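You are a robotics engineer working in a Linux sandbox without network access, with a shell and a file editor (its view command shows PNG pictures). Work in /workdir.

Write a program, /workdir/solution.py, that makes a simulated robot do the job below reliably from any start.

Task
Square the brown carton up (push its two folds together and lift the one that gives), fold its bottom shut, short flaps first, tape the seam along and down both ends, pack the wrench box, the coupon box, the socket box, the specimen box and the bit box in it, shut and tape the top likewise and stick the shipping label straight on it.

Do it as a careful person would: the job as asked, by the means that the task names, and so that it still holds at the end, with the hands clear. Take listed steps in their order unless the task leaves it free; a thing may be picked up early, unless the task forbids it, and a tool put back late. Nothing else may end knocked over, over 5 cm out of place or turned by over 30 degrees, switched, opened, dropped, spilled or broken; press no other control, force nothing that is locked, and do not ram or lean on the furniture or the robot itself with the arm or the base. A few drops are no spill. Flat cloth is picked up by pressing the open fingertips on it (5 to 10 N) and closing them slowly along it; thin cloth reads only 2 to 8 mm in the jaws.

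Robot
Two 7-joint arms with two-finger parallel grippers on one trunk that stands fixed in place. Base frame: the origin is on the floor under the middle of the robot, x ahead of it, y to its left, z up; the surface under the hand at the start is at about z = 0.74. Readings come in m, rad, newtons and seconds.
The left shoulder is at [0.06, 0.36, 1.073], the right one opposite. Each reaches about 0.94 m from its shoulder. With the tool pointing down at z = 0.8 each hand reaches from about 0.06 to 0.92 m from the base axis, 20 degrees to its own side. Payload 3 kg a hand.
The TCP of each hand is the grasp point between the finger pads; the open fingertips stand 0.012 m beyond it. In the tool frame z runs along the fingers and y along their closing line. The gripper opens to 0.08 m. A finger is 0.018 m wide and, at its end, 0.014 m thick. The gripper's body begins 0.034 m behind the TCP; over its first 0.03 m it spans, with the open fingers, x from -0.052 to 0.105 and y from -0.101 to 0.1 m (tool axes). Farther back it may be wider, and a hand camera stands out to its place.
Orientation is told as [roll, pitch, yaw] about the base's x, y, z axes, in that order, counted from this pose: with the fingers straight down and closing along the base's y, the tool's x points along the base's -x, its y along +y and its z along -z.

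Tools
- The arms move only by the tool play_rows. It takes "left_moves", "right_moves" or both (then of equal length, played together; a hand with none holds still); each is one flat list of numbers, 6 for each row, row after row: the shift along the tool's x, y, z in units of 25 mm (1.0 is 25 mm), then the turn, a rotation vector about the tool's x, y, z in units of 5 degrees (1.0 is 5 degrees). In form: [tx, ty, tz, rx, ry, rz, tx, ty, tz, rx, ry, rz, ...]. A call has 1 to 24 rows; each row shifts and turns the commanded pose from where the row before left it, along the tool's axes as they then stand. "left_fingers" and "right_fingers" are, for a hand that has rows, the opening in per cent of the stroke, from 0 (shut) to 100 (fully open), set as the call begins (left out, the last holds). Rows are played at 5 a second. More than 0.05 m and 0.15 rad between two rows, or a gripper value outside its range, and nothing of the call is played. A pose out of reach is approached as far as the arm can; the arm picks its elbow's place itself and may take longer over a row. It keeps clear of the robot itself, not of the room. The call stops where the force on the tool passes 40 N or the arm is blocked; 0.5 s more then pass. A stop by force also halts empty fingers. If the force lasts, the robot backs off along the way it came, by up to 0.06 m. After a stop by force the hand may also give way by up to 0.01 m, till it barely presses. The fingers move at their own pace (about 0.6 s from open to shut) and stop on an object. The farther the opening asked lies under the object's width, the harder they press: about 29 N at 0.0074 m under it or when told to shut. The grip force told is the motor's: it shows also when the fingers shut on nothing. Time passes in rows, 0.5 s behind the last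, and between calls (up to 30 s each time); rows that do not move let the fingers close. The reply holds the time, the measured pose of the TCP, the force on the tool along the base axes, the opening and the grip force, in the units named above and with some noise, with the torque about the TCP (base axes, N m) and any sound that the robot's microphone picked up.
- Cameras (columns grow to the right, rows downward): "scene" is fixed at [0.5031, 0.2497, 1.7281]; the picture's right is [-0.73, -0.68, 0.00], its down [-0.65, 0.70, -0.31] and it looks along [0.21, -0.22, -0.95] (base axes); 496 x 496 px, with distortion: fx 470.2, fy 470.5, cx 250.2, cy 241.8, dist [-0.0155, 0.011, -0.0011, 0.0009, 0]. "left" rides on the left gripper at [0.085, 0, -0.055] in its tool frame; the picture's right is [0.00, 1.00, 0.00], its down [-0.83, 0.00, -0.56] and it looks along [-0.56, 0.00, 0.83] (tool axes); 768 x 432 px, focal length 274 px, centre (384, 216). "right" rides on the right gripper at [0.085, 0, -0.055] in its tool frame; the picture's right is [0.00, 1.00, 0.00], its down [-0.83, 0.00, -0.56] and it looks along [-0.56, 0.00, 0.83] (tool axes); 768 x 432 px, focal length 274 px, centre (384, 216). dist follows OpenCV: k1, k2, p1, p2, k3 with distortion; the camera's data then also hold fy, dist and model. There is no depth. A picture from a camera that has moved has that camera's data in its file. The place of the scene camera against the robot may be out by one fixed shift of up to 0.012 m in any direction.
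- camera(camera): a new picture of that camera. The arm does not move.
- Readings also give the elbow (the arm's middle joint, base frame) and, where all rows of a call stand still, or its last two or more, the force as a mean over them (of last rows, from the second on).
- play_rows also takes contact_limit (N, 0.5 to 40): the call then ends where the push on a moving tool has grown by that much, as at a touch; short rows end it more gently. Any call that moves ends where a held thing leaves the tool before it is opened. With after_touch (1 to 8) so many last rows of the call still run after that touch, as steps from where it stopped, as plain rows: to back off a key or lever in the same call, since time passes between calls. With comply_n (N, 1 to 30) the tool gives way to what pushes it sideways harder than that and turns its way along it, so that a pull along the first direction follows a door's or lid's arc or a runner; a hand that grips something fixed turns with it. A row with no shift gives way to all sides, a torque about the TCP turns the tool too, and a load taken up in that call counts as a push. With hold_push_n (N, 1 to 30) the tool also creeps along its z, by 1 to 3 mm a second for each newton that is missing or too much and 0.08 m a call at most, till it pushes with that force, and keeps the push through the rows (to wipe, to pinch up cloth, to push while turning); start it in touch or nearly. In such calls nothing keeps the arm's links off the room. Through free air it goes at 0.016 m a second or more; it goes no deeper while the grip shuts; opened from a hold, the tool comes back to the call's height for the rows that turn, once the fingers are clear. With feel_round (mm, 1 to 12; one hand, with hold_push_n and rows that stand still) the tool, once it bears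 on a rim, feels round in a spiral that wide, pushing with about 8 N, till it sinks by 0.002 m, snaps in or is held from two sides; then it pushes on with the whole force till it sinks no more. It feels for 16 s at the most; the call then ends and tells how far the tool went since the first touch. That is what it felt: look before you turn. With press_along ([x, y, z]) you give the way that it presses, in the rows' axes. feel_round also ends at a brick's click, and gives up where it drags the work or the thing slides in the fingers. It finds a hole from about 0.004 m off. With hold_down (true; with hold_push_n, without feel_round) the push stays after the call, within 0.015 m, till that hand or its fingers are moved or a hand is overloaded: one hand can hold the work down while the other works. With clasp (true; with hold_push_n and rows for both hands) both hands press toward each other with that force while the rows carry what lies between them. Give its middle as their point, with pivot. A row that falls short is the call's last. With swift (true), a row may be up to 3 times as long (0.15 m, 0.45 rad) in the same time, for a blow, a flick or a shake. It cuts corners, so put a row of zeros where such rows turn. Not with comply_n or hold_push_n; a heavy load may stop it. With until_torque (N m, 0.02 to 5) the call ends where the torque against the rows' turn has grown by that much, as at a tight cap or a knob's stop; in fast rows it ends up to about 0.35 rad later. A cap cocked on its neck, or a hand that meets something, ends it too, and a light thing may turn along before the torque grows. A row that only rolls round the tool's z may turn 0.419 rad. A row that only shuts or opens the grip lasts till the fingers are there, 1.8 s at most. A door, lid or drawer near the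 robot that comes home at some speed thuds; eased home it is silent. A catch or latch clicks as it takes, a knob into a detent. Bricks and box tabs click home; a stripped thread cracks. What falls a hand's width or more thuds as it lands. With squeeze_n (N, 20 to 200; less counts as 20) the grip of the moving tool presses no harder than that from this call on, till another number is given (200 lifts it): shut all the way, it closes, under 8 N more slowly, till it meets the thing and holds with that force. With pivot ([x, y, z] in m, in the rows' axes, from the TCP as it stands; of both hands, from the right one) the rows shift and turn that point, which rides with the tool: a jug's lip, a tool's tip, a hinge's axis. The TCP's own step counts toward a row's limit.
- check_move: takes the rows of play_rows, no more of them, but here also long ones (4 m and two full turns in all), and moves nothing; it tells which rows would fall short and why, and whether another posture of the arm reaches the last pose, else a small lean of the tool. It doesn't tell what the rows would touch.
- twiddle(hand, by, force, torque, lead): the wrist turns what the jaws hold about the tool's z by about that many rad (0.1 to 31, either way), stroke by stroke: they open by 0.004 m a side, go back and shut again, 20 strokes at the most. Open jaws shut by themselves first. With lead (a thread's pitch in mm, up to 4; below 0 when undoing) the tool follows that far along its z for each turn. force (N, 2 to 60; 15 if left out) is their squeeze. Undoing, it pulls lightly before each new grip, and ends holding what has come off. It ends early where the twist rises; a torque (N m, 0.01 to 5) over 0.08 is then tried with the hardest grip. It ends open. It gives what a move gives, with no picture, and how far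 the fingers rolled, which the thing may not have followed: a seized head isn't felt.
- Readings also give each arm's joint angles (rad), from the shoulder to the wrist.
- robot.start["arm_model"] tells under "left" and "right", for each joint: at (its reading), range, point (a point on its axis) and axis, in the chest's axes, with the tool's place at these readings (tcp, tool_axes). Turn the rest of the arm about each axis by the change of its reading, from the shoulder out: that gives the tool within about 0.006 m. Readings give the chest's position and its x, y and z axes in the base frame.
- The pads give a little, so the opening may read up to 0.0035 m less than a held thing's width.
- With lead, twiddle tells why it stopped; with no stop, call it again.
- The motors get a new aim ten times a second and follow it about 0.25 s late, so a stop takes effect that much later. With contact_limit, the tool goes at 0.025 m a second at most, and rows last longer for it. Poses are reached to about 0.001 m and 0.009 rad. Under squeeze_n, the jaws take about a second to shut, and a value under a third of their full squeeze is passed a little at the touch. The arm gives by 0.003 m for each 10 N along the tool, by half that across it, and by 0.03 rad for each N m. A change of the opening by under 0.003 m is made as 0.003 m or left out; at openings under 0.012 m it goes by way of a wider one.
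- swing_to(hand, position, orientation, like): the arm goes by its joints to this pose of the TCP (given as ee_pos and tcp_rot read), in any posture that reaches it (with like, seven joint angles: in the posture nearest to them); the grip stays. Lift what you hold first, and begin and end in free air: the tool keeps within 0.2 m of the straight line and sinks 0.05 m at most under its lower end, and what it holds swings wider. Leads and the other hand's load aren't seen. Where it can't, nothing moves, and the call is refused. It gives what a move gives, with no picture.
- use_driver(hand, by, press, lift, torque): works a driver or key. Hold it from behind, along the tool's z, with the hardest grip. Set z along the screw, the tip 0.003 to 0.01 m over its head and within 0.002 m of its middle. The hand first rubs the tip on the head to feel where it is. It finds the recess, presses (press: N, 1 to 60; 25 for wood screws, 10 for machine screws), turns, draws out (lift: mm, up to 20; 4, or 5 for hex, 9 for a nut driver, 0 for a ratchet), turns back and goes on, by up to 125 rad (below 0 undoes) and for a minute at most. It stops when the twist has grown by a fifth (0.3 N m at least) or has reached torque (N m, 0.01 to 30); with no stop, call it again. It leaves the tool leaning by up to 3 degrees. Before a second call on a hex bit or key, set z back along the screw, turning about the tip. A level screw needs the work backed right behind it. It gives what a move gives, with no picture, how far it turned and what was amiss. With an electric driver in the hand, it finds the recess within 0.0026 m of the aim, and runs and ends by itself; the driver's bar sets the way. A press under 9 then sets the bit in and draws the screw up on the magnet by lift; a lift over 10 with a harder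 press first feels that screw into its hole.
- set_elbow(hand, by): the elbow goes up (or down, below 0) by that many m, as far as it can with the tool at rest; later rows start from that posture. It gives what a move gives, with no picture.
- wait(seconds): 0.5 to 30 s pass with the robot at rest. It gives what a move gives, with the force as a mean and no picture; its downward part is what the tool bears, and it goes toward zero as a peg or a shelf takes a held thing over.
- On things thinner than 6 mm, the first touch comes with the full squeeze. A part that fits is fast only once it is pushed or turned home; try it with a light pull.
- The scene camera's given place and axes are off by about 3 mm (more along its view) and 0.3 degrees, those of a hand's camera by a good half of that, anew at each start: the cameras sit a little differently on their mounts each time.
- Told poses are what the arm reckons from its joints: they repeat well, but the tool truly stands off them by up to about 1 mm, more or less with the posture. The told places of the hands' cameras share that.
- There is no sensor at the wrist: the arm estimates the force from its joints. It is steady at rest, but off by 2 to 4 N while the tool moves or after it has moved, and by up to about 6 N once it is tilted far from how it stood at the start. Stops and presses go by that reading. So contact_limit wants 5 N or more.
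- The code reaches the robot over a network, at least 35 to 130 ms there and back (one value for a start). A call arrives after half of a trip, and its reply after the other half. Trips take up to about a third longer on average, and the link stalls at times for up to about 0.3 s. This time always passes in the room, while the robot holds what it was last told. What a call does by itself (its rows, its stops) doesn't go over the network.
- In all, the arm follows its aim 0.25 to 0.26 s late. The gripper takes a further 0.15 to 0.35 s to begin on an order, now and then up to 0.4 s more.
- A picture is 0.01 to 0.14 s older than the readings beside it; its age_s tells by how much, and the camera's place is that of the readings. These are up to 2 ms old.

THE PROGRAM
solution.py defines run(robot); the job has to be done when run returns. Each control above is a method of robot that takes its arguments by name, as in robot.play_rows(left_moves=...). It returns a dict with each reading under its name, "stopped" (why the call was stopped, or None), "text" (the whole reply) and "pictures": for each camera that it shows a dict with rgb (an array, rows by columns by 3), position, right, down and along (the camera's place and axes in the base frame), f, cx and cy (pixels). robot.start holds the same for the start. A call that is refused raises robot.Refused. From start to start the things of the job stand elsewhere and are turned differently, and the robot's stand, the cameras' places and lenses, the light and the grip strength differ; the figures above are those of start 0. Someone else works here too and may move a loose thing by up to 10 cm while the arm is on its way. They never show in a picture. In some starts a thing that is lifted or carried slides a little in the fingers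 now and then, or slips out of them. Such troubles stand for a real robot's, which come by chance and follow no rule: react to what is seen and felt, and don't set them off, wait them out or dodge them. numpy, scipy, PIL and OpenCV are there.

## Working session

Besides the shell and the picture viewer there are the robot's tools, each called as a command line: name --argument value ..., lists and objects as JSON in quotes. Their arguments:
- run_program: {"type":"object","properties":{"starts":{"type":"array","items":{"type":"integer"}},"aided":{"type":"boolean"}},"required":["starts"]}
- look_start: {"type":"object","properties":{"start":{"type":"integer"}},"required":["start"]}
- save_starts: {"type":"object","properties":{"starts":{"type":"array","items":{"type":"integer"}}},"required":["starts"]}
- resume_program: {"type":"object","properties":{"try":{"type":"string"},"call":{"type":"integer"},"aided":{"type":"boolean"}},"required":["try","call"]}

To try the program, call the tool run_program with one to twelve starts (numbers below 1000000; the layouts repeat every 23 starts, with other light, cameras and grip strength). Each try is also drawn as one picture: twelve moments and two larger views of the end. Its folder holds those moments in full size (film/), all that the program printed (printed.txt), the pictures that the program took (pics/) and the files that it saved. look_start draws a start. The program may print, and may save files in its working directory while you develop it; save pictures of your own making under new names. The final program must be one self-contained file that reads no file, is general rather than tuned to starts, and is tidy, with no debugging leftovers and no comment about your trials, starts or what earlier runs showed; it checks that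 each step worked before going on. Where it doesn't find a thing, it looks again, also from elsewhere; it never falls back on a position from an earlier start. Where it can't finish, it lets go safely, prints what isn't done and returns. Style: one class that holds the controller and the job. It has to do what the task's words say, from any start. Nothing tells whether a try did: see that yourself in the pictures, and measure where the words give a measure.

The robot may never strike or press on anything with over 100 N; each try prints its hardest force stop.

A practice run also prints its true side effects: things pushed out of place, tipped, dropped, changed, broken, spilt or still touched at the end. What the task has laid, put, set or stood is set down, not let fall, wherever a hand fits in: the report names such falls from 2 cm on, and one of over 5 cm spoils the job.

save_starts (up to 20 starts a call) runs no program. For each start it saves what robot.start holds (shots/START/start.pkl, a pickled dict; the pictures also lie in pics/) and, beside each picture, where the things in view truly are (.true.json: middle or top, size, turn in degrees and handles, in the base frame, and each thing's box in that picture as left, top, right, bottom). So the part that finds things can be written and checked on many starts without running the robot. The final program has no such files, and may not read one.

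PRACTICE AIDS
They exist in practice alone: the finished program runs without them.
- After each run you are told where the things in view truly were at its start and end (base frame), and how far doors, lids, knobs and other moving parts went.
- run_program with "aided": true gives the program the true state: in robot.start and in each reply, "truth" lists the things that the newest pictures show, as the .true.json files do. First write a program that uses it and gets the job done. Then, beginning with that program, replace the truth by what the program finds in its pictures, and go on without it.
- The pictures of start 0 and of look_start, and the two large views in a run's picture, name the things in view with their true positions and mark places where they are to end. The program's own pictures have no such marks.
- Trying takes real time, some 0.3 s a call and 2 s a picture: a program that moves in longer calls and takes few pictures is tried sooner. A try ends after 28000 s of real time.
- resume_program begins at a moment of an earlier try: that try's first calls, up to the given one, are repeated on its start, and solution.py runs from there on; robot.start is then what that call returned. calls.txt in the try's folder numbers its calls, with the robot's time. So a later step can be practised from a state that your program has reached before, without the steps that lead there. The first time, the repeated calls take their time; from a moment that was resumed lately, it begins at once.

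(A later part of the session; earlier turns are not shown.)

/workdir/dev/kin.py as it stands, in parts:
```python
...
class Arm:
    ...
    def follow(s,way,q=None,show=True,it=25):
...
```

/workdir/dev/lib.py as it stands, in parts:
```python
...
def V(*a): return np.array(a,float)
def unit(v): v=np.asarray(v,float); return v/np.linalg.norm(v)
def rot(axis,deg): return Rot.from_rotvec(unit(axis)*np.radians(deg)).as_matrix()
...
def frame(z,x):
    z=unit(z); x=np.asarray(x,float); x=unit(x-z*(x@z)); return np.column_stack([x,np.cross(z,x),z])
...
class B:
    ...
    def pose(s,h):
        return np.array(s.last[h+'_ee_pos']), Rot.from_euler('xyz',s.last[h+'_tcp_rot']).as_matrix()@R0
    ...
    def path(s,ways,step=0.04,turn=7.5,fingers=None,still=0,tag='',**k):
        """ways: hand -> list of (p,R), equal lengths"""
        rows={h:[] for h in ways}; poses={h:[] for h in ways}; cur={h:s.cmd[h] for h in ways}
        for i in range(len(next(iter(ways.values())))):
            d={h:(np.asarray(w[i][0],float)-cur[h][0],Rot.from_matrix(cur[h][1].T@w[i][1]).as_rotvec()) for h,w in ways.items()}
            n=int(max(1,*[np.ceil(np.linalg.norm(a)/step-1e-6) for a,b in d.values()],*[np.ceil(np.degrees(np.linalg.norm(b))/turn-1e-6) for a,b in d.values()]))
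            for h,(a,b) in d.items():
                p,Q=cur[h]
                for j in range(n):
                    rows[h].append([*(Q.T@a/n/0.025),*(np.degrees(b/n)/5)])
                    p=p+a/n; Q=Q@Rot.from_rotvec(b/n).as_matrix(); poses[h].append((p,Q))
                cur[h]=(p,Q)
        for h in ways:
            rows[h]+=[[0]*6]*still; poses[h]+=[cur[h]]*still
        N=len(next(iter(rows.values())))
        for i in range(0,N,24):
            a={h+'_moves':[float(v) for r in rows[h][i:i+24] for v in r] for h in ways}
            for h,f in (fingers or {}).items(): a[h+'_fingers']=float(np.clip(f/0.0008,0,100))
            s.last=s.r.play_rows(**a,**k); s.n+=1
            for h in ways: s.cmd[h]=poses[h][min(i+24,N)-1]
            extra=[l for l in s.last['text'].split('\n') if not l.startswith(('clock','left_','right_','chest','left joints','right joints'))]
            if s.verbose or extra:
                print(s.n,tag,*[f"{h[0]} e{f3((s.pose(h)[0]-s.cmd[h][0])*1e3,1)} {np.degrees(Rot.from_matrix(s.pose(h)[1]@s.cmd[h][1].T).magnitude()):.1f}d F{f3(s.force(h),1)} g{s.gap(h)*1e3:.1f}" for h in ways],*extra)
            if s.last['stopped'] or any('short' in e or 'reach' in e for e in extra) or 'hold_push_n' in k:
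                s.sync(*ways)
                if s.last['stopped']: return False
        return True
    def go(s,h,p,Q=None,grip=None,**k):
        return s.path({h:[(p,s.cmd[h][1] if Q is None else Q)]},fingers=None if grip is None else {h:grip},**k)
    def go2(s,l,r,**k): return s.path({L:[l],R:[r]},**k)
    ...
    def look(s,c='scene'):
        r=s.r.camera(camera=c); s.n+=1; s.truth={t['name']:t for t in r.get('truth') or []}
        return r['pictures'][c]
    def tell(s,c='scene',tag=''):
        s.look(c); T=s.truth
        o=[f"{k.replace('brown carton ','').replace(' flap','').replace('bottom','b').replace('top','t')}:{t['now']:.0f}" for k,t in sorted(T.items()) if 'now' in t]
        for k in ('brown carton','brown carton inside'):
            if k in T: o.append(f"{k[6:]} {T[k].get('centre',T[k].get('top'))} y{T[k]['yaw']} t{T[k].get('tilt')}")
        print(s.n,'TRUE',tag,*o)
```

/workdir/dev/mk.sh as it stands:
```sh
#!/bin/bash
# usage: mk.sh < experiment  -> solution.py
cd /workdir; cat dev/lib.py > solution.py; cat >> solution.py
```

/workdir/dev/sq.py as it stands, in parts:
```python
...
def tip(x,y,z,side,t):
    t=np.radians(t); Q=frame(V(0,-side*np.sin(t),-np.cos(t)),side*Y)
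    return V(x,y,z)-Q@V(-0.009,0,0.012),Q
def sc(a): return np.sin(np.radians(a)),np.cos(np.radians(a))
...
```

View /workdir/start0/pics/000_scene.png

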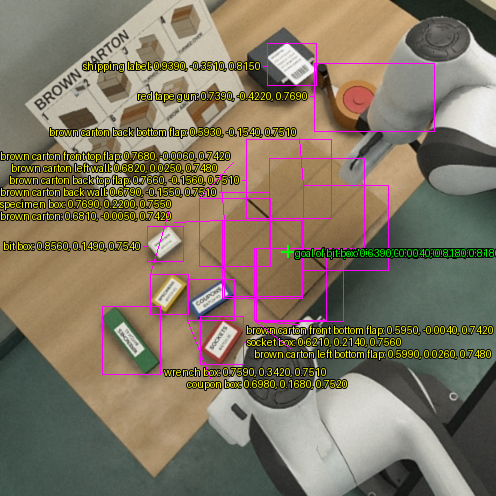

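View /workdir/runs/012_start9/film.png

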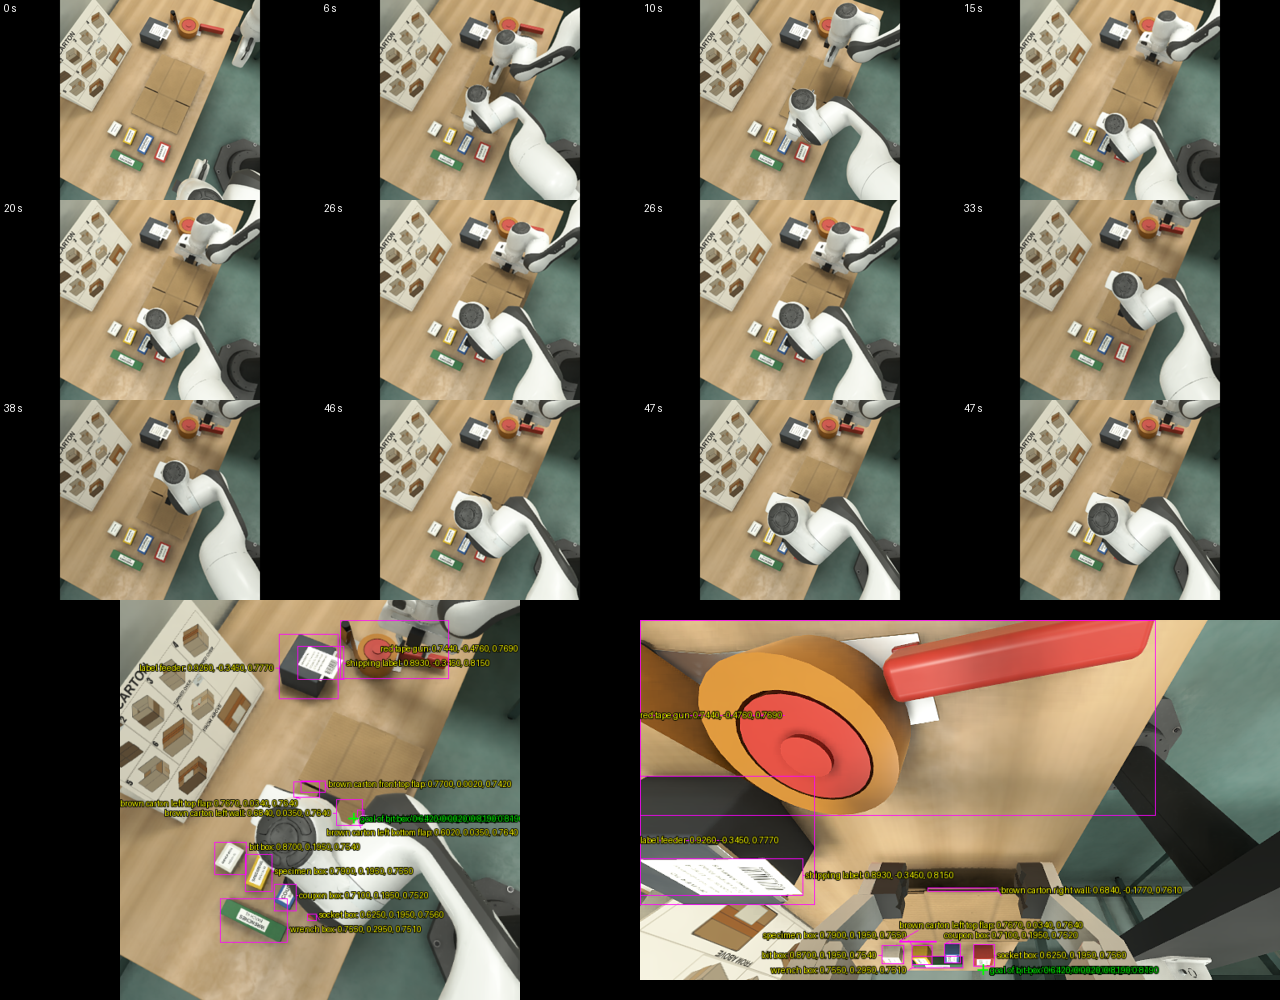

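```bash
cd /workdir && sed -n 15,20p runs/012_start9/printed.txt; cat runs/011_start9/printed.txt | cut -c1-200; cat runs/008_start9/printed.txt | cut -c1-200; ls runs/011_start9
```

```text
15  l e[0.8 9.3 -18.6] 1.7d F[0.5 3.2 0.6] g50.0 r e[1.6 -18.2 1.0] 0.6d F[-2.8 -3.2 3.2] g50.0 stops so far: 1, the hardest at 40 N stopped in row 11 (right hand): the force on the tool passed its limit at 40 N (the readings are from after the stop); the commanded pose is now the measured one
16 TRUE  back b:0 back wall:140 left b:0 left t:0 left wall:40 right b:-0 right t:1 right wall:40 carton [0.683, 0.005, 0.813] y-90.0 t40 carton inside [0.641, -0.045, 0.871] y-90.0 tNone
17  l e[0.0 24.6 -49.5] 5.1d F[0.1 4.7 1.4] g50.0 r e[1.5 -52.7 0.9] 0.7d F[-4.0 0.3 4.7] g50.0 stops so far: 2, the hardest at 40 N stopped in row 2 (right hand): the force on the tool passed its limit at 40 N (the readings are from after the stop); the commanded pose is now the measured one
18 TRUE  back b:0 back wall:140 left b:0 left t:0 left wall:40 right b:-0 right t:1 right wall:40 carton [0.682, 0.004, 0.815] y-90.0 t41 carton inside [0.641, -0.048, 0.873] y-90.0 tNone
19  l e[0.9 34.6 -40.8] 6.8d F[-0.3 3.6 0.4] g50.0 r e[2.2 -71.3 0.9] 0.9d F[-3.0 -1.8 8.1] g50.4 stops so far: 3, the hardest at 40 N stopped in row 3 (right hand): the force on the tool passed its limit at 40 N (the readings are from after the stop); the commanded pose is now the measured one
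20 TRUE  back t:0 back wall:130 left b:0 left t:0 left wall:50 right b:0 right t:1 right wall:50 carton [0.684, 0.008, 0.824] y-90.0 t51 carton inside [0.642, -0.052, 0.873] y-90.0 tNone
2 TRUE  back b:0 back t:0 back wall:58 front t:0 left b:0 left t:0 left wall:122 right b:-0 right t:-0 right wall:122
[1.9 2.3 6.6]
4 TRUE  back b:0 back t:0 back wall:45 front b:0 front t:0 left wall:135 right b:-0 right t:-0 right wall:135 carton inside [0.678, -0.043, 0.818] y-90.0 tNone
[ 1.3 -2.7 10.4]
6 TRUE  back b:0 back t:0 back wall:45 front b:0 front t:0 left wall:135 right b:-0 right t:-0 right wall:135 carton inside [0.681, -0.033, 0.818] y-90.0 tNone
[ -3.9 -11.7  34. ]
8 TRUE  back b:0 back t:0 back wall:68 left b:0 left t:0 left wall:112 right b:-0 right t:-0 right wall:112
[-0.5  0.3  3.4]
10 TRUE  back b:0 back t:0 back wall:92 front t:0 left b:0 left t:0 left wall:88 right b:-0 right t:-0 right wall:88
13 TRUE free back b:0 back t:0 back wall:92 front t:0 left b:0 left t:0 left wall:88 right b:-0 right t:-0 right wall:88
15 TRUE free back b:0 back t:0 back wall:92 front t:0 left b:0 left t:0 left wall:88 right b:-0 right t:-0 right wall:88
17 TRUE free back b:0 back t:0 back wall:92 front t:0 left b:0 left t:0 left wall:88 right b:-0 right t:-0 right wall:88
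1  l e[0.1 3.3 -0.4] 0.3d F[0.5 8.8 2.4] g40.0 r e[0.2 -2.2 0.6] 0.3d F[0.7 -4.8 2.2] g40.0
2 TRUE  back t:0 back wall:152 left b:0 left t:0 left wall:28 right b:-0 right t:-0 right wall:28 carton [0.72, -0.007, 0.743] y-90.0 t1 carton inside [0.678, -0.006, 0.82] y-90.0 tNone
3  l e[0.0 2.5 -0.4] 0.3d F[0.5 7.7 2.3] g40.0 r e[0.2 -1.5 1.4] 0.2d F[0.6 -3.9 4.4] g40.0
4 TRUE  back t:0 back wall:130 left b:0 left t:0 left wall:50 right b:-0 right t:-0 right wall:50 carton [0.72, -0.008, 0.742] y-90.0 t0 carton inside [0.678, -0.009, 0.819] y-90.0 tNone
5  l e[1.5 5.1 1.5] 1.1d F[-0.2 10.6 4.2] g40.0 r e[0.3 -4.1 1.0] 0.5d F[0.2 -8.0 3.8] g40.0
6 TRUE  back t:0 back wall:117 left b:0 left t:0 left wall:63 right b:-0 right t:-0 right wall:63 carton [0.721, -0.012, 0.744] y-90.0 t1 carton inside [0.679, -0.01, 0.821] y-90.0 tNone
7  l e[1.3 4.1 1.7] 1.1d F[1.0 9.8 5.1] g40.0 r e[0.2 -2.0 2.2] 0.4d F[0.0 -4.6 5.9] g40.0
8 TRUE  back t:0 back wall:91 left b:0 left t:0 left wall:89 right b:-0 right t:-0 right wall:89 carton [0.721, -0.042, 0.742] y-90.0 t0 carton inside [0.679, -0.042, 0.818] y-90.0 tNone
9 TRUE  back b:0 back t:0 back wall:91 left b:0 left t:0 left wall:89 right b:-0 right t:-0 right wall:89 carton [0.721, -0.042, 0.742] y-90.0 t0
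10  r e[0.1 -0.2 0.1] 0.2d F[0.3 -2.2 0.3] g40.0
11 TRUE  back b:0 back t:0 back wall:102 left b:0 left t:0 left wall:78 right b:-0 right t:-0 right wall:78 carton [0.72, -0.039, 0.747] y-90.0 t3
12  r e[0.0 1.1 -0.4] 0.3d F[-0.9 1.1 1.4] g40.0
13 TRUE  back b:0 back t:0 back wall:147 front t:0 left b:0 left t:0 left wall:33 right wall:33 carton [0.72, -0.02, 0.742] y-90.0 t0 carton inside [0.678, -0.02, 0.818] y-90.0 tNone
15 TRUE  back b:0 back t:0 back wall:147 front t:0 left b:0 left t:0 left wall:33 right wall:33 carton [0.72, -0.02, 0.742] y-90.0 t0 carton inside [0.678, -0.02, 0.818] y-90.0 tNone
calls.txt
film
film.png
pics
printed.txt
solution.py
```

```bash
cd /workdir && sed -i "s/if not l.startswith(('clock','left_','right_','chest','left joints','right joints'))/if not l.startswith(('clock','left_','right_','chest','left joints','right joints','stops so far'))/" dev/lib.py && sed -n 1,16p runs/012_start9/calls.txt | cut -c1-120 && (head -6 dev/sq.py | head -5; cat <<'EOF'
def run(robot):
    b=B(robot); x=0.682; A=0.085; C=A-0.36; tl,tr=7,10
    def state(phi,press):
        s,c=sc(phi); yc=C+0.004+0.13*np.clip((phi-15)/75,0,1)
        pr=tip(x,yc,0.747,-1,tr)
        pts=[pr[0]+pr[1]@V(*p) for p in ((-0.05,0,-0.045),(-0.05,0,-0.08))]
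        Cy=max([yc+0.003*s]+[p[1]+(0.0035-(p[2]-0.7435)*c)/s for p in pts])
        a=V(0,Cy+0.15+0.21*c,0.7435+0.21*s); d=unit(V(0,Cy,0.7435)-a); a=a+d*press
        return tip(x,a[1],a[2],1,tl+13*np.clip((phi-20)/70,0,1)),pr,Cy
    for a0,a1,p0,p1 in ((20,30,0.009,0.007),(30,40,0.007,0.006),(40,50,0.006,0.005),(50,60,0.005,0.005),(60,70,0.005,0.004),(70,80,0.004,0.004),(80,92,0.004,0.003)):
        n=int((a1-a0)/2.5)+1; S=[state(a,p) for a,p in zip(np.linspace(a0,a1,n)[1:],np.linspace(p0,p1,n)[1:])]
        ok=b.path({L:[s[0] for s in S],R:[s[1] for s in S]},still=2); b.tell(R)
        if not ok: break
    b.look()
EOF
) | dev/mk.sh
```

```text
1 3.3 s play_rows
2 5.5 s play_rows
3 5.6 s camera
4 7.6 s play_rows
5 9.6 s play_rows
6 9.7 s camera
7 13.0 s play_rows
8 15.0 s play_rows
9 16.6 s play_rows
10 18.4 s play_rows
11 20.2 s play_rows
12 20.2 s camera
13 22.1 s play_rows
14 22.1 s camera
15 24.8 s play_rows
16 24.9 s camera
```

resume_program --try "012_start9" --call 13 --aided true

```text
start 9: the program ran to its end; ended at 35 s after 15 calls; force stops 0; side effects: sp carton is still touched; sp carton back is still touched; sp carton left is still touched; sp carton left bottom is still touched; sp carton back bottom is still touched; picture: runs/013_start9/film.png
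truly, at the start (base frame, m): brown carton middle [0.72, -0.01, 0.742], turned -90.0 degrees; wrench box middle [0.755, 0.295, 0.751], turned 1.0 degrees; brown carton inside top [0.678, -0.01, 0.818], turned -90.0 degrees; coupon box middle [0.71, 0.195, 0.752], turned -92.0 degrees; socket box middle [0.625, 0.195, 0.756], turned -87.0 degrees; specimen box middle [0.79, 0.195, 0.755], turned -86.0 degrees; bit box middle [0.87, 0.195, 0.754], turned -93.0 degrees; shipping label middle [0.893, -0.345, 0.815], turned -90.0 degrees; brown carton back bottom flap middle [0.634, -0.16, 0.751], turned to 0.0 degrees (shut 90.0, open 0.0); brown carton back wall middle [0.72, -0.16, 0.751], turned to 178.0 degrees (shut 90.0, open 0.0); brown carton left bottom flap middle [0.638, 0.02, 0.748], turned to 0.0 degrees (shut 90.0, open 0.0); brown carton front bottom flap middle [0.634, -0.01, 0.742], turned to 0.0 degrees (shut 90.0, open 0.0); brown carton left wall middle [0.72, 0.02, 0.748], turned to 2.0 degrees (shut 90.0, open 0.0); brown carton back top flap middle [0.806, -0.16, 0.751], turned to 0.0 degrees (shut 90.0, open 0.0)
truly, at the end (base frame, m): brown carton middle [0.685, 0.044, 0.849], turned -53.0 degrees; wrench box middle [0.755, 0.295, 0.751], turned 1.0 degrees; brown carton inside top [0.641, -0.032, 0.85], turned -53.0 degrees; coupon box middle [0.71, 0.195, 0.752], turned -92.0 degrees; socket box middle [0.625, 0.195, 0.756], turned -87.0 degrees; specimen box middle [0.79, 0.195, 0.755], turned -86.0 degrees; bit box middle [0.87, 0.195, 0.754], turned -93.0 degrees; shipping label middle [0.893, -0.345, 0.815], turned -90.0 degrees; brown carton left wall middle [0.682, -0.031, 0.956], turned to 89.0 degrees (shut 90.0, open 0.0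); brown carton back wall middle [0.681, -0.11, 0.849], turned to 91.0 degrees (shut 90.0, open 0.0); brown carton right wall middle [0.685, -0.035, 0.742], turned to 89.0 degrees (shut 90.0, open 0.0); brown carton left top flap middle [0.764, -0.034, 0.957], turned to 0.0 degrees (shut 90.0, open 0.0); brown carton left bottom flap middle [0.6, -0.029, 0.953], turned to 2.5 degrees (shut 90.0, open 0.0); brown carton back top flap middle [0.768, -0.112, 0.85], turned to 0.0 degrees (shut 90.0, open 0.0); brown carton back bottom flap middle [0.595, -0.105, 0.848], turned to 4.5 degrees (shut 90.0, open 0.0); brown carton front top flap middle [0.772, 0.041, 0.85], turned to 0.1 degrees (shut 90.0, open 0.0)
truly, parts that move: brown carton back bottom flap turns from 90 (shut) to 0 (open) degrees: 0 at the start, 0 to 4.5 on the way, 4.5 at the end; brown carton back wall turns from 90 (shut) to 0 (open) degrees: 178 at the start, 91 to 178 on the way, 91 at the end; brown carton left bottom flap turns from 90 (shut) to 0 (open) degrees: 0 at the start, 0 to 2.5 on the way, 2.5 at the end; brown carton front bottom flap turns from 90 (shut) to 0 (open) degrees: 0 at the start, 0 to 0 on the way, 0 at the end; brown carton left wall turns from 90 (shut) to 0 (open) degrees: 2 at the start, 2 to 89 on the way, 89 at the end; brown carton back top flap turns from 90 (shut) to 0 (open) degrees: 0 at the start, 0 to 0 on the way, 0 at the end; brown carton left top flap turns from 90 (shut) to 0 (open) degrees: 0 at the start, 0 to 0 on the way, 0 at the end; brown carton front top flap turns from 90 (shut) to 0 (open) degrees: 0 at the start, 0 to 0.1 on the way, 0.1 at the end
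1  l e[2.0 2.9 2.7] 0.1d F[0.6 14.7 4.1] g50.0 r e[0.8 -2.0 -1.5] 0.5d F[0.9 -15.1 -2.1] g50.0
2 TRUE  back b:0 back wall:149 left b:0 left t:0 left wall:31 right b:-0 right t:1 right wall:31 carton [0.683, -0.004, 0.795] y-90.0 t30 carton inside [0.641, -0.043, 0.861] y-90.0 tNone
3  l e[1.6 1.7 3.7] 0.1d F[0.5 12.3 5.5] g50.0 r e[0.5 -1.2 -1.2] 0.4d F[0.1 -12.3 0.6] g50.0
4 TRUE  back b:0 back wall:138 left b:0 left t:0 left wall:42 right b:0 right t:1 right wall:42 carton [0.683, 0.004, 0.81] y-90.0 t40 carton inside [0.641, -0.046, 0.869] y-90.0 tNone
5  l e[1.4 0.4 4.4] 0.3d F[0.9 10.6 7.7] g50.0 r e[0.4 -0.1 -2.0] 0.3d F[1.1 -14.5 -0.3] g50.0
6 TRUE  back b:0 back wall:128 left b:0 left t:0 left wall:52 right b:0 right t:1 right wall:52 carton [0.683, 0.009, 0.824] y-90.0 t51 carton inside [0.641, -0.05, 0.872] y-90.0 tNone
7  l e[1.7 -0.1 5.1] 0.1d F[-0.2 10.4 8.4] g50.0 r e[0.3 0.9 -2.1] 0.7d F[-0.3 -11.9 1.1] g50.0
8 TRUE  back b:0 back wall:117 left b:0 left t:0 left wall:63 right b:0 right t:1 right wall:63 carton [0.683, 0.013, 0.835] y-90.0 t61 carton inside [0.641, -0.055, 0.872] y-90.0 tNone
9  l e[1.6 0.4 3.1] 0.1d F[-1.1 9.5 5.3] g50.0 r e[1.5 -0.3 0.5] 1.6d F[1.4 -11.7 6.1] g50.0
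10 TRUE  back b:0 back wall:110 left b:0 left t:0 left wall:70 right b:0 right t:1 right wall:70 carton [0.683, 0.021, 0.842] y-90.0 t70 carton inside [0.641, -0.051, 0.868] y-90.0 tNone
11  l e[1.1 -0.2 3.8] 0.3d F[0.1 9.0 6.3] g50.0 r e[2.3 -0.0 2.8] 1.8d F[-1.1 -12.1 9.4] g50.0
12 TRUE  back b:0 back t:0 back wall:100 left b:0 left t:0 left wall:80 right b:0 right wall:80 carton [0.683, 0.033, 0.847] y-89.0 t80 carton inside [0.642, -0.043, 0.86] y-89.0 tNone
13  l e[3.0 6.3 4.4] 0.8d F[1.4 22.4 7.4] g50.0 r e[2.1 -1.8 1.5] 1.4d F[-5.0 -11.1 -0.3] g50.0 the right forearm leant on something, up to 23 N
14 TRUE  back b:4 back t:0 back wall:91 front t:0 left b:2 left t:0 left wall:89 right wall:89 carton [0.685, 0.044, 0.849] y-54.0 t89 carton inside [0.641, -0.032, 0.85] y-54.0 tNone
```

```bash
cd /workdir && cat > tmp/k1.py <<'EOF'
import sys; sys.path.insert(0,'dev')
from kin import *
def cl(c,half,s,t,a):
    t=np.radians(t); Q=rot(Y,a)@frame(V(0,-s*np.cos(t),-np.sin(t)),s*Y)
    return c+s*half*Y-Q@V(-0.009,0,0.012),Q
for t in (45,35):
  for h,s in ((L,1),(R,-1)):
    print(h,t)
    w=[(V(0.65,s*0.2,0.95),frame(-Z,s*Y))]
    for a in (-70,-45,0,45,70): w.append(cl(V(0.68,-0.05,0.86),0.1085,s,t,a))
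    ARM[h].follow(w)
EOF
python3 tmp/k1.py
```

```text
left 45
[0.65 0.20 0.95] q [0.15 0.33 0.12 1.96 -0.05 0.86 -1.27] err 0/0 marg 1.08(j4)/0.66 elb [0.24 0.32 1.35] wr [0.57 0.23 1.16]
[0.68 0.07 0.86] q [-0.67 1.51 1.10 2.09 -0.39 -0.56 -2.48] err 27/29 marg 0.02(j6)/0.02 elb [0.35 0.50 1.05] wr [0.48 0.17 0.88]
[0.68 0.07 0.86] q [-0.62 1.20 1.07 2.11 -0.02 -0.36 -2.18] err 0/0 marg 0.22(j6)/0.06 elb [0.35 0.48 1.15] wr [0.50 0.18 0.94]
[0.68 0.07 0.86] q [-0.43 0.88 0.85 1.85 0.33 0.50 -1.70] err 0/0 marg 0.85(j2)/0.48 elb [0.34 0.42 1.23] wr [0.59 0.21 1.02]
[0.68 0.07 0.86] q [-0.23 1.11 0.66 1.26 0.38 1.36 -1.15] err 0/0 marg 0.62(j2)/0.62 elb [0.38 0.38 1.16] wr [0.71 0.25 1.00]
[0.68 0.07 0.86] q [-0.07 1.40 0.56 0.72 0.54 1.84 -0.80] err 0/0 marg 0.33(j2)/0.33 elb [0.39 0.34 1.06] wr [0.76 0.26 0.96]
right 45
[0.65 -0.20 0.95] q [0.06 0.33 0.21 1.96 -0.09 0.86 -1.25] err 0/0 marg 1.08(j4)/1.01 elb [0.24 -0.33 1.35] wr [0.57 -0.23 1.16]
[0.68 -0.17 0.86] q [-0.94 1.50 1.06 2.19 -0.60 -0.48 -2.38] err 0/0 marg 0.09(j6)/0.05 elb [0.31 -0.57 1.05] wr [0.48 -0.27 0.87]
[0.68 -0.17 0.86] q [-0.90 1.21 1.08 2.21 -0.26 -0.23 -2.10] err 0/0 marg 0.35(j6)/0.19 elb [0.31 -0.56 1.15] wr [0.50 -0.29 0.93]
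[0.68 -0.17 0.86] q [-0.74 0.94 0.98 1.93 0.09 0.57 -1.66] err 0/0 marg 0.79(j2)/0.59 elb [0.32 -0.50 1.22] wr [0.59 -0.31 1.01]
[0.68 -0.17 0.86] q [-0.46 1.12 0.76 1.33 0.22 1.43 -1.17] err 0/0 marg 0.61(j2)/0.61 elb [0.36 -0.45 1.16] wr [0.71 -0.34 1.01]
[0.68 -0.17 0.86] q [-0.26 1.36 0.62 0.83 0.42 1.90 -0.86] err 0/0 marg 0.37(j2)/0.37 elb [0.38 -0.40 1.07] wr [0.76 -0.36 0.96]
left 35
[0.65 0.20 0.95] q [0.15 0.33 0.12 1.96 -0.05 0.86 -1.27] err 0/0 marg 1.08(j4)/0.66 elb [0.24 0.32 1.35] wr [0.57 0.23 1.16]
[0.68 0.07 0.86] q [-0.79 1.65 1.14 2.04 -0.67 -0.35 -2.37] err 0/0 marg 0.07(j2)/0.07 elb [0.33 0.53 1.01] wr [0.50 0.21 0.86]
[0.68 0.07 0.86] q [-0.75 1.40 1.12 2.06 -0.40 -0.17 -2.03] err 0/0 marg 0.33(j2)/0.22 elb [0.34 0.52 1.09] wr [0.52 0.22 0.91]
[0.68 0.07 0.86] q [-0.64 1.14 1.07 1.86 0.08 0.46 -1.64] err 0/0 marg 0.58(j2)/0.43 elb [0.35 0.48 1.17] wr [0.59 0.24 0.98]
[0.68 0.07 0.86] q [-0.41 1.17 0.85 1.42 0.35 1.18 -1.16] err 0/0 marg 0.56(j2)/0.56 elb [0.37 0.43 1.15] wr [0.69 0.26 0.98]
[0.68 0.07 0.86] q [-0.26 1.28 0.70 1.13 0.54 1.54 -0.86] err 0/0 marg 0.45(j2)/0.45 elb [0.38 0.39 1.10] wr [0.72 0.28 0.95]
right 35
[0.65 -0.20 0.95] q [0.06 0.33 0.21 1.96 -0.09 0.86 -1.25] err 0/0 marg 1.08(j4)/1.01 elb [0.24 -0.33 1.35] wr [0.57 -0.23 1.16]
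[0.68 -0.17 0.86] q [-1.10 1.71 1.20 2.17 -0.46 -0.15 -2.70] err 4/4 marg 0.02(j2)/0.02 elb [0.27 -0.60 1.00] wr [0.50 -0.30 0.89]
[0.68 -0.17 0.86] q [-1.01 1.39 1.18 2.16 -0.15 -0.02 -2.37] err 0/0 marg 0.33(j2)/0.18 elb [0.29 -0.59 1.10] wr [0.52 -0.31 0.94]
[0.68 -0.17 0.86] q [-0.79 1.03 1.02 1.91 0.24 0.60 -1.84] err 0/0 marg 0.70(j2)/0.49 elb [0.32 -0.52 1.20] wr [0.60 -0.33 1.00]
[0.68 -0.17 0.86] q [-0.53 1.10 0.78 1.45 0.37 1.31 -1.25] err 0/0 marg 0.63(j2)/0.63 elb [0.36 -0.47 1.16] wr [0.69 -0.36 0.99]
[0.68 -0.17 0.86] q [-0.39 1.24 0.65 1.16 0.51 1.66 -0.92] err 0/0 marg 0.49(j2)/0.49 elb [0.37 -0.44 1.12] wr [0.73 -0.37 0.95]
```

```bash
cd /workdir && cat > dev/qt.py <<'EOF'
TAB=0.74
def sc(a): return np.sin(np.radians(a)),np.cos(np.radians(a))
def cl(c,half,s,t,a):
    sn,cs=sc(t); Q=rot(Y,a)@frame(V(0,-s*cs,-sn),s*Y)
    return c+s*half*Y-Q@V(-0.009,0,0.012),Q
def both(b,seq,**k):
    return b.path({h:[cl(c,half,s,40,a) for c,half,a in seq] for h,s in ((L,1),(R,-1))},**k)
def quarter(b,g,half,a0,a1,high,g1,gap=0.05):
    both(b,[(V(g[0],g[1],0.98),half+0.03,a0),(g,half+0.025,a0),(g,half+0.005,a0)],fingers={L:gap,R:gap},still=2)
    both(b,[(g,half-0.004,a0)],step=0.003,still=2)
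    half-=0.004
    up=V(g[0],g[1],high); up1=V(g1[0],g1[1],high)
    both(b,[(up,half,a0)]+[(up+(up1-up)*u,half,a0+(a1-a0)*u) for u in np.linspace(0,1,14)[1:]]+[(g1+0.01*Z,half,a1)],step=0.025,still=2)
    both(b,[(g1,half,a1)],step=0.004,still=2); b.tell()
    both(b,[(g1,half+0.01,a1)],step=0.005)
    both(b,[(g1,half+0.03,a1),(V(g1[0],g1[1],1.0),half+0.06,a1)]); b.tell()
EOF
(cat dev/qt.py; cat <<'EOF'
def run(robot):
    b=B(robot); print(b.last['left_joint angles'],b.last['right_joint angles'],b.pose(L)[0],b.pose(R)[0])
    b.go2((V(0.68,0.2,1.02),b.cmd[L][1]),(V(0.68,-0.28,1.02),b.cmd[R][1])); b.tell()
    quarter(b,V(0.72,-0.045,0.845),0.1085,-35,55,0.92,V(0.69,-0.06,0.863))
    b.look(L); b.look(R)
EOF
) | dev/mk.sh
```

```text
(no output)
```

resume_program --try "011_start9" --call 44 --aided true

```text
start 9: the program ran to its end; ended at 69 s after 12 calls; force stops 0; side effects: none; picture: runs/014_start9/film.png
truly, at the start (base frame, m): brown carton middle [0.72, -0.01, 0.742], turned -90.0 degrees; wrench box middle [0.755, 0.295, 0.751], turned 1.0 degrees; brown carton inside top [0.678, -0.01, 0.818], turned -90.0 degrees; coupon box middle [0.71, 0.195, 0.752], turned -92.0 degrees; socket box middle [0.625, 0.195, 0.756], turned -87.0 degrees; specimen box middle [0.79, 0.195, 0.755], turned -86.0 degrees; bit box middle [0.87, 0.195, 0.754], turned -93.0 degrees; shipping label middle [0.893, -0.345, 0.815], turned -90.0 degrees; brown carton back bottom flap middle [0.634, -0.16, 0.751], turned to 0.0 degrees (shut 90.0, open 0.0); brown carton back wall middle [0.72, -0.16, 0.751], turned to 178.0 degrees (shut 90.0, open 0.0); brown carton left bottom flap middle [0.638, 0.02, 0.748], turned to 0.0 degrees (shut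 90.0, open 0.0); brown carton front bottom flap middle [0.634, -0.01, 0.742], turned to 0.0 degrees (shut 90.0, open 0.0); brown carton left wall middle [0.72, 0.02, 0.748], turned to 2.0 degrees (shut 90.0, open 0.0); brown carton back top flap middle [0.806, -0.16, 0.751], turned to 0.0 degrees (shut 90.0, open 0.0)
truly, at the end (base frame, m): brown carton middle [0.576, -0.059, 0.864], turned -90.0 degrees; brown carton inside top [0.653, -0.059, 0.906], turned -90.0 degrees; coupon box middle [0.71, 0.195, 0.752], turned -92.0 degrees; socket box middle [0.625, 0.195, 0.756], turned -87.0 degrees; bit box middle [0.87, 0.195, 0.754], turned -93.0 degrees; shipping label middle [0.893, -0.345, 0.815], turned -90.0 degrees; brown carton right bottom flap middle [0.653, -0.166, 0.946], turned to -0.0 degrees (shut 90.0, open 0.0); brown carton left bottom flap middle [0.654, 0.048, 0.946], turned to 0.0 degrees (shut 90.0, open 0.0); brown carton right wall middle [0.653, -0.166, 0.864], turned to 90.2 degrees (shut 90.0, open 0.0); brown carton left wall middle [0.654, 0.048, 0.864], turned to 90.2 degrees (shut 90.0, open 0.0); brown carton back bottom flap middle [0.73, -0.059, 0.95], turned to 0.0 degrees (shut 90.0, open 0.0); brown carton front bottom flap middle [0.576, -0.059, 0.95], turned to 0.1 degrees (shut 90.0, open 0.0); brown carton back wall middle [0.73, -0.059, 0.864], turned to 89.8 degrees (shut 90.0, open 0.0); brown carton right top flap middle [0.653, -0.166, 0.782], turned to -0.0 degrees (shut 90.0, open 0.0); brown carton left top flap middle [0.654, 0.048, 0.782], turned to 0.0 degrees (shut 90.0, open 0.0); brown carton back top flap middle [0.729, -0.059, 0.778], turned to 1.2 degrees (shut 90.0, open 0.0)
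truly, parts that move: brown carton back bottom flap turns from 90 (shut) to 0 (open) degrees: 0 at the start, 0 to 0 on the way, 0 at the end; brown carton back wall turns from 90 (shut) to 0 (open) degrees: 178 at the start, 44.9 to 178 on the way, 89.8 at the end; brown carton left bottom flap turns from 90 (shut) to 0 (open) degrees: 0 at the start, 0 to 0 on the way, 0 at the end; brown carton front bottom flap turns from 90 (shut) to 0 (open) degrees: 0 at the start, 0 to 0.1 on the way, 0.1 at the end; brown carton left wall turns from 90 (shut) to 0 (open) degrees: 2 at the start, 2 to 135.1 on the way, 90.2 at the end; brown carton back top flap turns from 90 (shut) to 0 (open) degrees: 0 at the start, 0 to 6.4 on the way, 1.2 at the end; brown carton right wall turns from 90 (shut) to 0 (open) degrees: 106.8 at the start, 88.5 to 135.1 on the way, 90.2 at the end; brown carton right top flap turns from 90 (shut) to 0 (open) degrees: -0 at the start, -0 to -0 on the way, -0 at the end
[-0.072, 0.604, 0.304, 1.716, -0.07, 0.824, -1.34] [0.096, 0.564, 0.211, 1.644, 0.007, 0.913, -1.299] [0.7214 0.2142 0.895 ] [ 0.7196 -0.1569  0.9365]
1  l e[-0.4 1.0 0.1] 0.0d F[-0.8 1.1 -1.3] g40.0 r e[0.2 -0.2 -0.1] 0.0d F[2.9 -0.3 3.0] g40.0
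2 TRUE  back b:0 back t:0 back wall:92 left b:0 left t:0 left wall:88 right b:-0 right t:-0 right wall:88
3  l e[-0.7 1.5 0.0] 0.2d F[0.6 2.3 -0.9] g50.0 r e[0.1 -0.0 0.2] 0.1d F[1.1 -0.9 1.6] g50.0
4  l e[0.4 4.7 0.1] 0.1d F[1.0 8.2 -0.9] g50.0 r e[0.8 -4.0 -0.4] 0.1d F[1.3 -3.2 1.0] g50.0
5  l e[0.5 5.0 -0.4] 0.2d F[-1.9 6.8 0.3] g50.0 r e[0.9 -3.2 -1.1] 0.1d F[4.5 -2.7 1.0] g50.0
6  l e[0.7 5.1 1.8] 0.2d F[-1.8 9.2 3.9] g50.0 r e[0.6 -3.2 0.3] 0.2d F[2.0 -3.7 1.2] g50.0
7 TRUE  back t:6 back wall:90 left b:0 left t:0 left wall:90 right b:-0 right t:-0 right wall:90 carton [0.58, -0.059, 0.864] y-90.0 t90 carton inside [0.657, -0.059, 0.906] y-90.0 tNone
8  l e[-0.9 1.3 -0.4] 0.2d F[-0.6 0.6 -0.3] g50.0 r e[0.2 -0.6 -0.6] 0.3d F[3.6 2.2 -1.0] g50.0
9  l e[-0.7 2.5 -0.4] 0.1d F[-0.1 1.6 -1.7] g50.0 r e[-0.2 -1.5 -0.5] 0.1d F[2.2 2.8 -1.4] g50.0
10 TRUE  back b:0 back wall:90 front b:0 left b:0 left wall:90 right b:-0 right t:-0 right wall:90 carton [0.576, -0.059, 0.864] y-90.0 t90 carton inside [0.653, -0.059, 0.906] y-90.0 tNone
```

View /workdir/runs/014_start9/film.png

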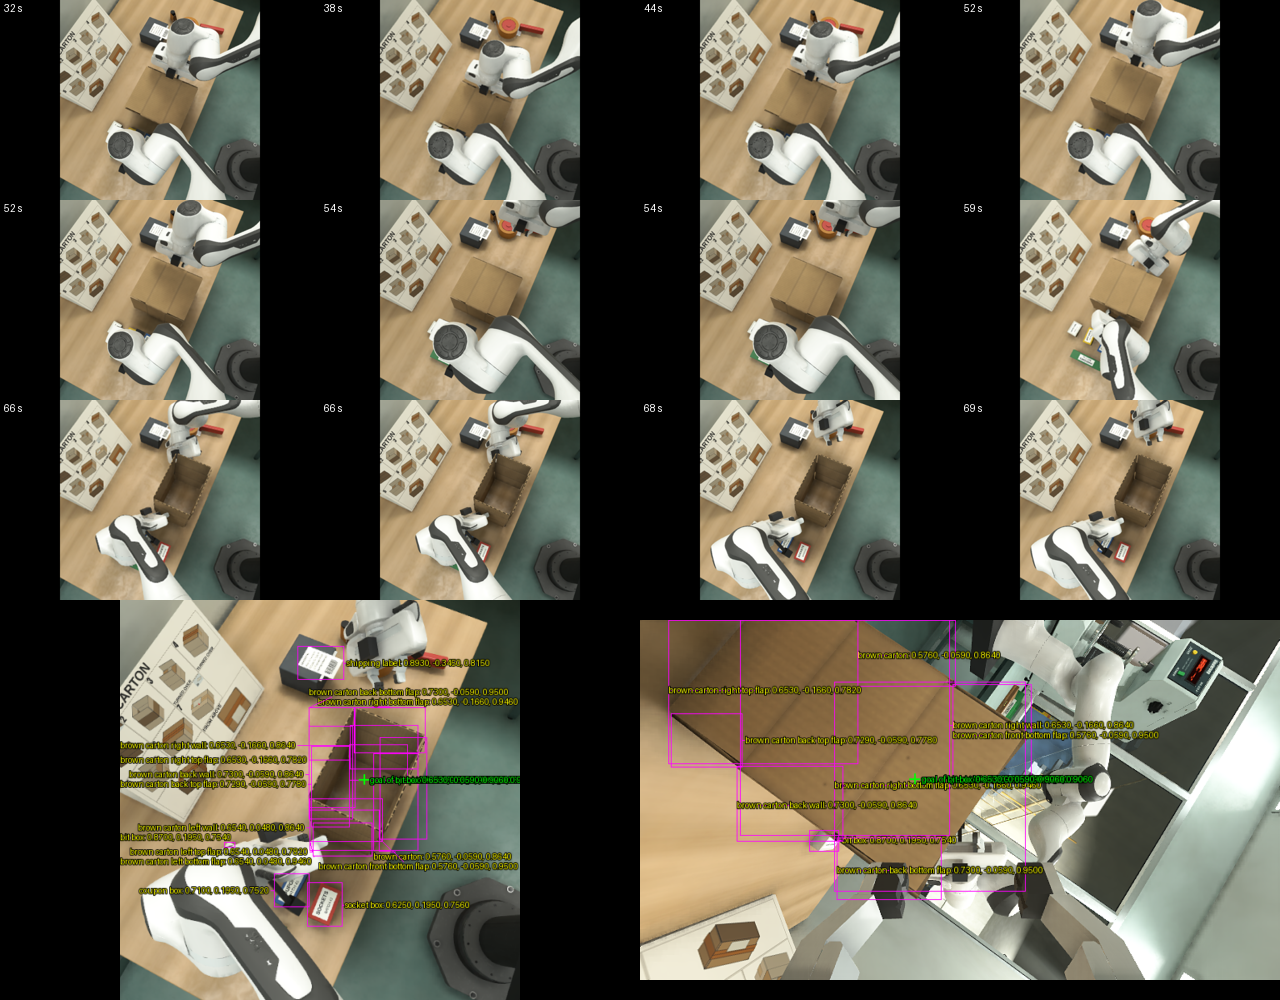

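```bash
cd /workdir && tail -3 runs/014_start9/calls.txt; (cat dev/qt.py; cat <<'EOF'
def run(robot):
    b=B(robot); b.verbose=False
    QL,QR=frame(-Z,Y),frame(-Z,-Y); x,y=0.653,-0.059; H=0.9085
    b.go2((V(x,y+0.2,1.03),QL),(V(x,y-0.2,1.03),QR),fingers={L:0.03,R:0.03})
    b.go(R,V(x,y-0.13,0.975)); b.verbose=True
    b.go(R,V(x,y-0.09,0.975),step=0.005,still=2); b.tell(R)
    b.go(R,V(x,y-0.14,0.975),step=0.01,still=2); b.tell(R)
    b.go(L,V(x,y+0.14,0.975))
    for d,z in ((0.115,0.965),(0.09,0.96),(0.07,0.958),(0.14,0.96)):
        b.go2((V(x,y+d,z),QL),(V(x,y-d,z),QR),step=0.005,still=2); b.tell(R)
    b.go2((V(x,y+0.2,1.03),QL),(V(x,y-0.2,1.03),QR)); b.tell()
EOF
) | dev/mk.sh
```

```text
54 68.4 s camera
55 68.5 s camera
56 68.6 s camera
```

resume_program --try "014_start9" --call 54 --aided true

```text
start 9: the program ran to its end; ended at 92 s after 17 calls; force stops 0; side effects: none; picture: runs/015_start9/film.png
truly, at the start (base frame, m): brown carton middle [0.72, -0.01, 0.742], turned -90.0 degrees; wrench box middle [0.755, 0.295, 0.751], turned 1.0 degrees; brown carton inside top [0.678, -0.01, 0.818], turned -90.0 degrees; coupon box middle [0.71, 0.195, 0.752], turned -92.0 degrees; socket box middle [0.625, 0.195, 0.756], turned -87.0 degrees; specimen box middle [0.79, 0.195, 0.755], turned -86.0 degrees; bit box middle [0.87, 0.195, 0.754], turned -93.0 degrees; shipping label middle [0.893, -0.345, 0.815], turned -90.0 degrees; brown carton back bottom flap middle [0.634, -0.16, 0.751], turned to 0.0 degrees (shut 90.0, open 0.0); brown carton back wall middle [0.72, -0.16, 0.751], turned to 178.0 degrees (shut 90.0, open 0.0); brown carton left bottom flap middle [0.638, 0.02, 0.748], turned to 0.0 degrees (shut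 90.0, open 0.0); brown carton front bottom flap middle [0.634, -0.01, 0.742], turned to 0.0 degrees (shut 90.0, open 0.0); brown carton left wall middle [0.72, 0.02, 0.748], turned to 2.0 degrees (shut 90.0, open 0.0); brown carton back top flap middle [0.806, -0.16, 0.751], turned to 0.0 degrees (shut 90.0, open 0.0)
truly, at the end (base frame, m): brown carton middle [0.575, -0.056, 0.864], turned -87.0 degrees; wrench box middle [0.755, 0.295, 0.751], turned 1.0 degrees; brown carton inside top [0.652, -0.053, 0.906], turned -87.0 degrees; coupon box middle [0.71, 0.195, 0.752], turned -92.0 degrees; socket box middle [0.625, 0.195, 0.756], turned -87.0 degrees; specimen box middle [0.79, 0.195, 0.755], turned -86.0 degrees; bit box middle [0.87, 0.195, 0.754], turned -93.0 degrees; shipping label middle [0.893, -0.345, 0.815], turned -90.0 degrees; brown carton left bottom flap middle [0.648, 0.035, 0.943], turned to 24.8 degrees (shut 90.0, open 0.0); brown carton right bottom flap middle [0.657, -0.148, 0.943], turned to 23.3 degrees (shut 90.0, open 0.0); brown carton left wall middle [0.648, 0.051, 0.864], turned to 87.2 degrees (shut 90.0, open 0.0); brown carton right wall middle [0.657, -0.163, 0.864], turned to 87.2 degrees (shut 90.0, open 0.0); brown carton front bottom flap middle [0.576, -0.056, 0.95], turned to 0.1 degrees (shut 90.0, open 0.0); brown carton back bottom flap middle [0.729, -0.056, 0.95], turned to 0.0 degrees (shut 90.0, open 0.0); brown carton left top flap middle [0.648, 0.051, 0.782], turned to 0.0 degrees (shut 90.0, open 0.0); brown carton right top flap middle [0.657, -0.163, 0.782], turned to -0.0 degrees (shut 90.0, open 0.0)
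truly, parts that move: brown carton back bottom flap turns from 90 (shut) to 0 (open) degrees: 0 at the start, 0 to 0 on the way, 0 at the end; brown carton back wall turns from 90 (shut) to 0 (open) degrees: 178 at the start, 89.7 to 178 on the way, 92.8 at the end; brown carton left bottom flap turns from 90 (shut) to 0 (open) degrees: 0 at the start, 0 to 52.7 on the way, 24.8 at the end; brown carton front bottom flap turns from 90 (shut) to 0 (open) degrees: 0 at the start, 0 to 0.1 on the way, 0.1 at the end; brown carton left wall turns from 90 (shut) to 0 (open) degrees: 2 at the start, 2 to 90.3 on the way, 87.2 at the end; brown carton back top flap turns from 90 (shut) to 0 (open) degrees: 0 at the start, 0 to 6.4 on the way, 1.2 at the end; brown carton right wall turns from 90 (shut) to 0 (open) degrees: 88.5 at the start, 87.2 to 90.3 on the way, 87.2 at the end; brown carton right top flap turns from 90 (shut) to 0 (open) degrees: -0 at the start, -0 to -0 on the way, -0 at the end
3  r e[0.6 0.3 -0.4] 0.1d F[0.7 -0.1 0.2] g29.9
4 TRUE  back b:0 back wall:91 front b:0 left b:0 left wall:89 right b:2 right t:-0 right wall:89 carton [0.576, -0.032, 0.864] y-89.0 t90 carton inside [0.653, -0.031, 0.906] y-89.0 tNone
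5  r e[-0.2 0.1 0.4] 0.1d F[-0.6 1.2 1.8] g29.9
6 TRUE  back b:0 back wall:91 front b:0 left b:0 left wall:89 right b:2 right t:-0 right wall:89 carton [0.576, -0.032, 0.864] y-89.0 t90 carton inside [0.653, -0.031, 0.906] y-89.0 tNone
7  l e[-0.5 -0.2 1.2] 0.3d F[0.0 2.9 0.4] g29.9
8  l e[-0.2 0.5 0.9] 0.3d F[0.8 3.3 1.0] g29.9 r e[0.2 -0.1 -0.4] 0.1d F[0.9 -2.5 2.3] g29.9
9 TRUE  back b:0 back wall:92 front b:0 left b:3 left wall:88 right b:3 right t:-0 right wall:88 carton [0.576, -0.058, 0.864] y-88.0 t90 carton inside [0.652, -0.056, 0.906] y-88.0 tNone
10  l e[0.6 0.9 1.5] 0.2d F[-0.2 6.7 0.9] g29.9 r e[0.7 -1.0 0.7] 0.3d F[2.5 -5.0 3.7] g29.9
11 TRUE  back b:0 back wall:92 front b:0 left b:34 left wall:88 right b:33 right t:-0 right wall:88 carton [0.576, -0.058, 0.864] y-88.0 t90 carton inside [0.653, -0.055, 0.906] y-88.0 tNone
12  l e[-0.0 0.6 0.6] 0.3d F[-0.6 5.8 1.5] g29.9 r e[0.6 -1.0 0.2] 0.3d F[-0.3 -3.6 3.2] g29.9
13 TRUE  back b:0 back wall:93 front b:0 left b:53 left wall:87 right b:50 right t:-0 right wall:87 carton [0.576, -0.056, 0.864] y-87.0 t90 carton inside [0.653, -0.053, 0.906] y-87.0 tNone
14  l e[-0.6 -1.0 0.4] 0.3d F[0.5 1.3 0.3] g29.9 r e[0.2 0.6 -0.7] 0.1d F[0.3 0.6 2.3] g29.9
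15 TRUE  back b:0 front b:0 left b:25 left t:0 left wall:87 right b:23 right t:-0 right wall:87 carton [0.575, -0.056, 0.864] y-87.0 t90 carton inside [0.652, -0.053, 0.906] y-87.0 tNone
16  l e[-0.3 -1.0 -0.2] 0.4d F[0.5 0.1 -0.3] g29.9 r e[0.0 0.0 -0.6] 0.0d F[-1.5 0.0 1.0] g29.9
17 TRUE  back b:0 front b:0 left b:25 left t:0 left wall:87 right b:23 right t:-0 right wall:87 carton [0.575, -0.056, 0.864] y-87.0 t90 carton inside [0.652, -0.053, 0.906] y-87.0 tNone
```

```bash
cd /workdir && tail -2 runs/015_start9/calls.txt; cat > dev/fold.py <<'EOF'
def onflap(hinge,out,alpha,r,t=30,gap=0.08,press=0.0):
    """inner fingertip on the outer face of a flap turned alpha inward"""
    sn,cs=sc(t); z=-out*sn-Z*cs; x=np.cross(Z,out); x=x if x[0]<0 else -x
    Q=frame(z,x); k=-np.sign(Q[:,1]@out)
    tips=[Q@V(0,k*(gap/2+w),0.012) for w in (0,0.014)]
    sa,ca=sc(alpha); n=out*ca+Z*sa; d=-out*sa+Z*ca
    return hinge+n*(0.0035-press-min(p@n for p in tips))+d*(r-np.mean([p@d for p in tips])),Q
def fold(b,c,e,half,seq,t=30,gap=0.08,**k):
    return b.path({h:[onflap(c+s*half*e,s*e,a,r,t,gap,p) for a,r,p in seq] for h,s in ((L,1),(R,-1))},fingers={L:gap,R:gap},**k)
def arc(a0,a1,r0,r1,p=0.0,da=6):
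    n=int(abs(a1-a0)/da)+2
    return [(a,r,p) for a,r in zip(np.linspace(a0,a1,n)[1:],np.linspace(r0,r1,n)[1:])]
EOF
(cat dev/qt.py dev/fold.py; cat <<'EOF'
def run(robot):
    b=B(robot)
    c=V(0.652,-0.053,0.9085); e=rot(Z,3)@Y
    fold(b,c,e,0.105,[(0,0.1,-0.03),(0,0.055,-0.01)])
    for a0,a1,r0,r1 in ((0,60,0.055,0.045),(60,90,0.045,0.04),(90,105,0.04,0.038),(105,118,0.038,0.036)):
        fold(b,c,e,0.105,arc(a0,a1,r0,r1,0.001),still=2); b.tell()
    fold(b,c,e,0.105,[(90,0.036,-0.03)],step=0.01,still=2); b.tell()
    b.go2(*[(b.cmd[h][0]+V(0,s*0.1,0.08),b.cmd[h][1]) for h,s in ((L,1),(R,-1))]); b.tell()
EOF
) | dev/mk.sh
```

```text
70 92.3 s play_rows
71 92.3 s camera
```

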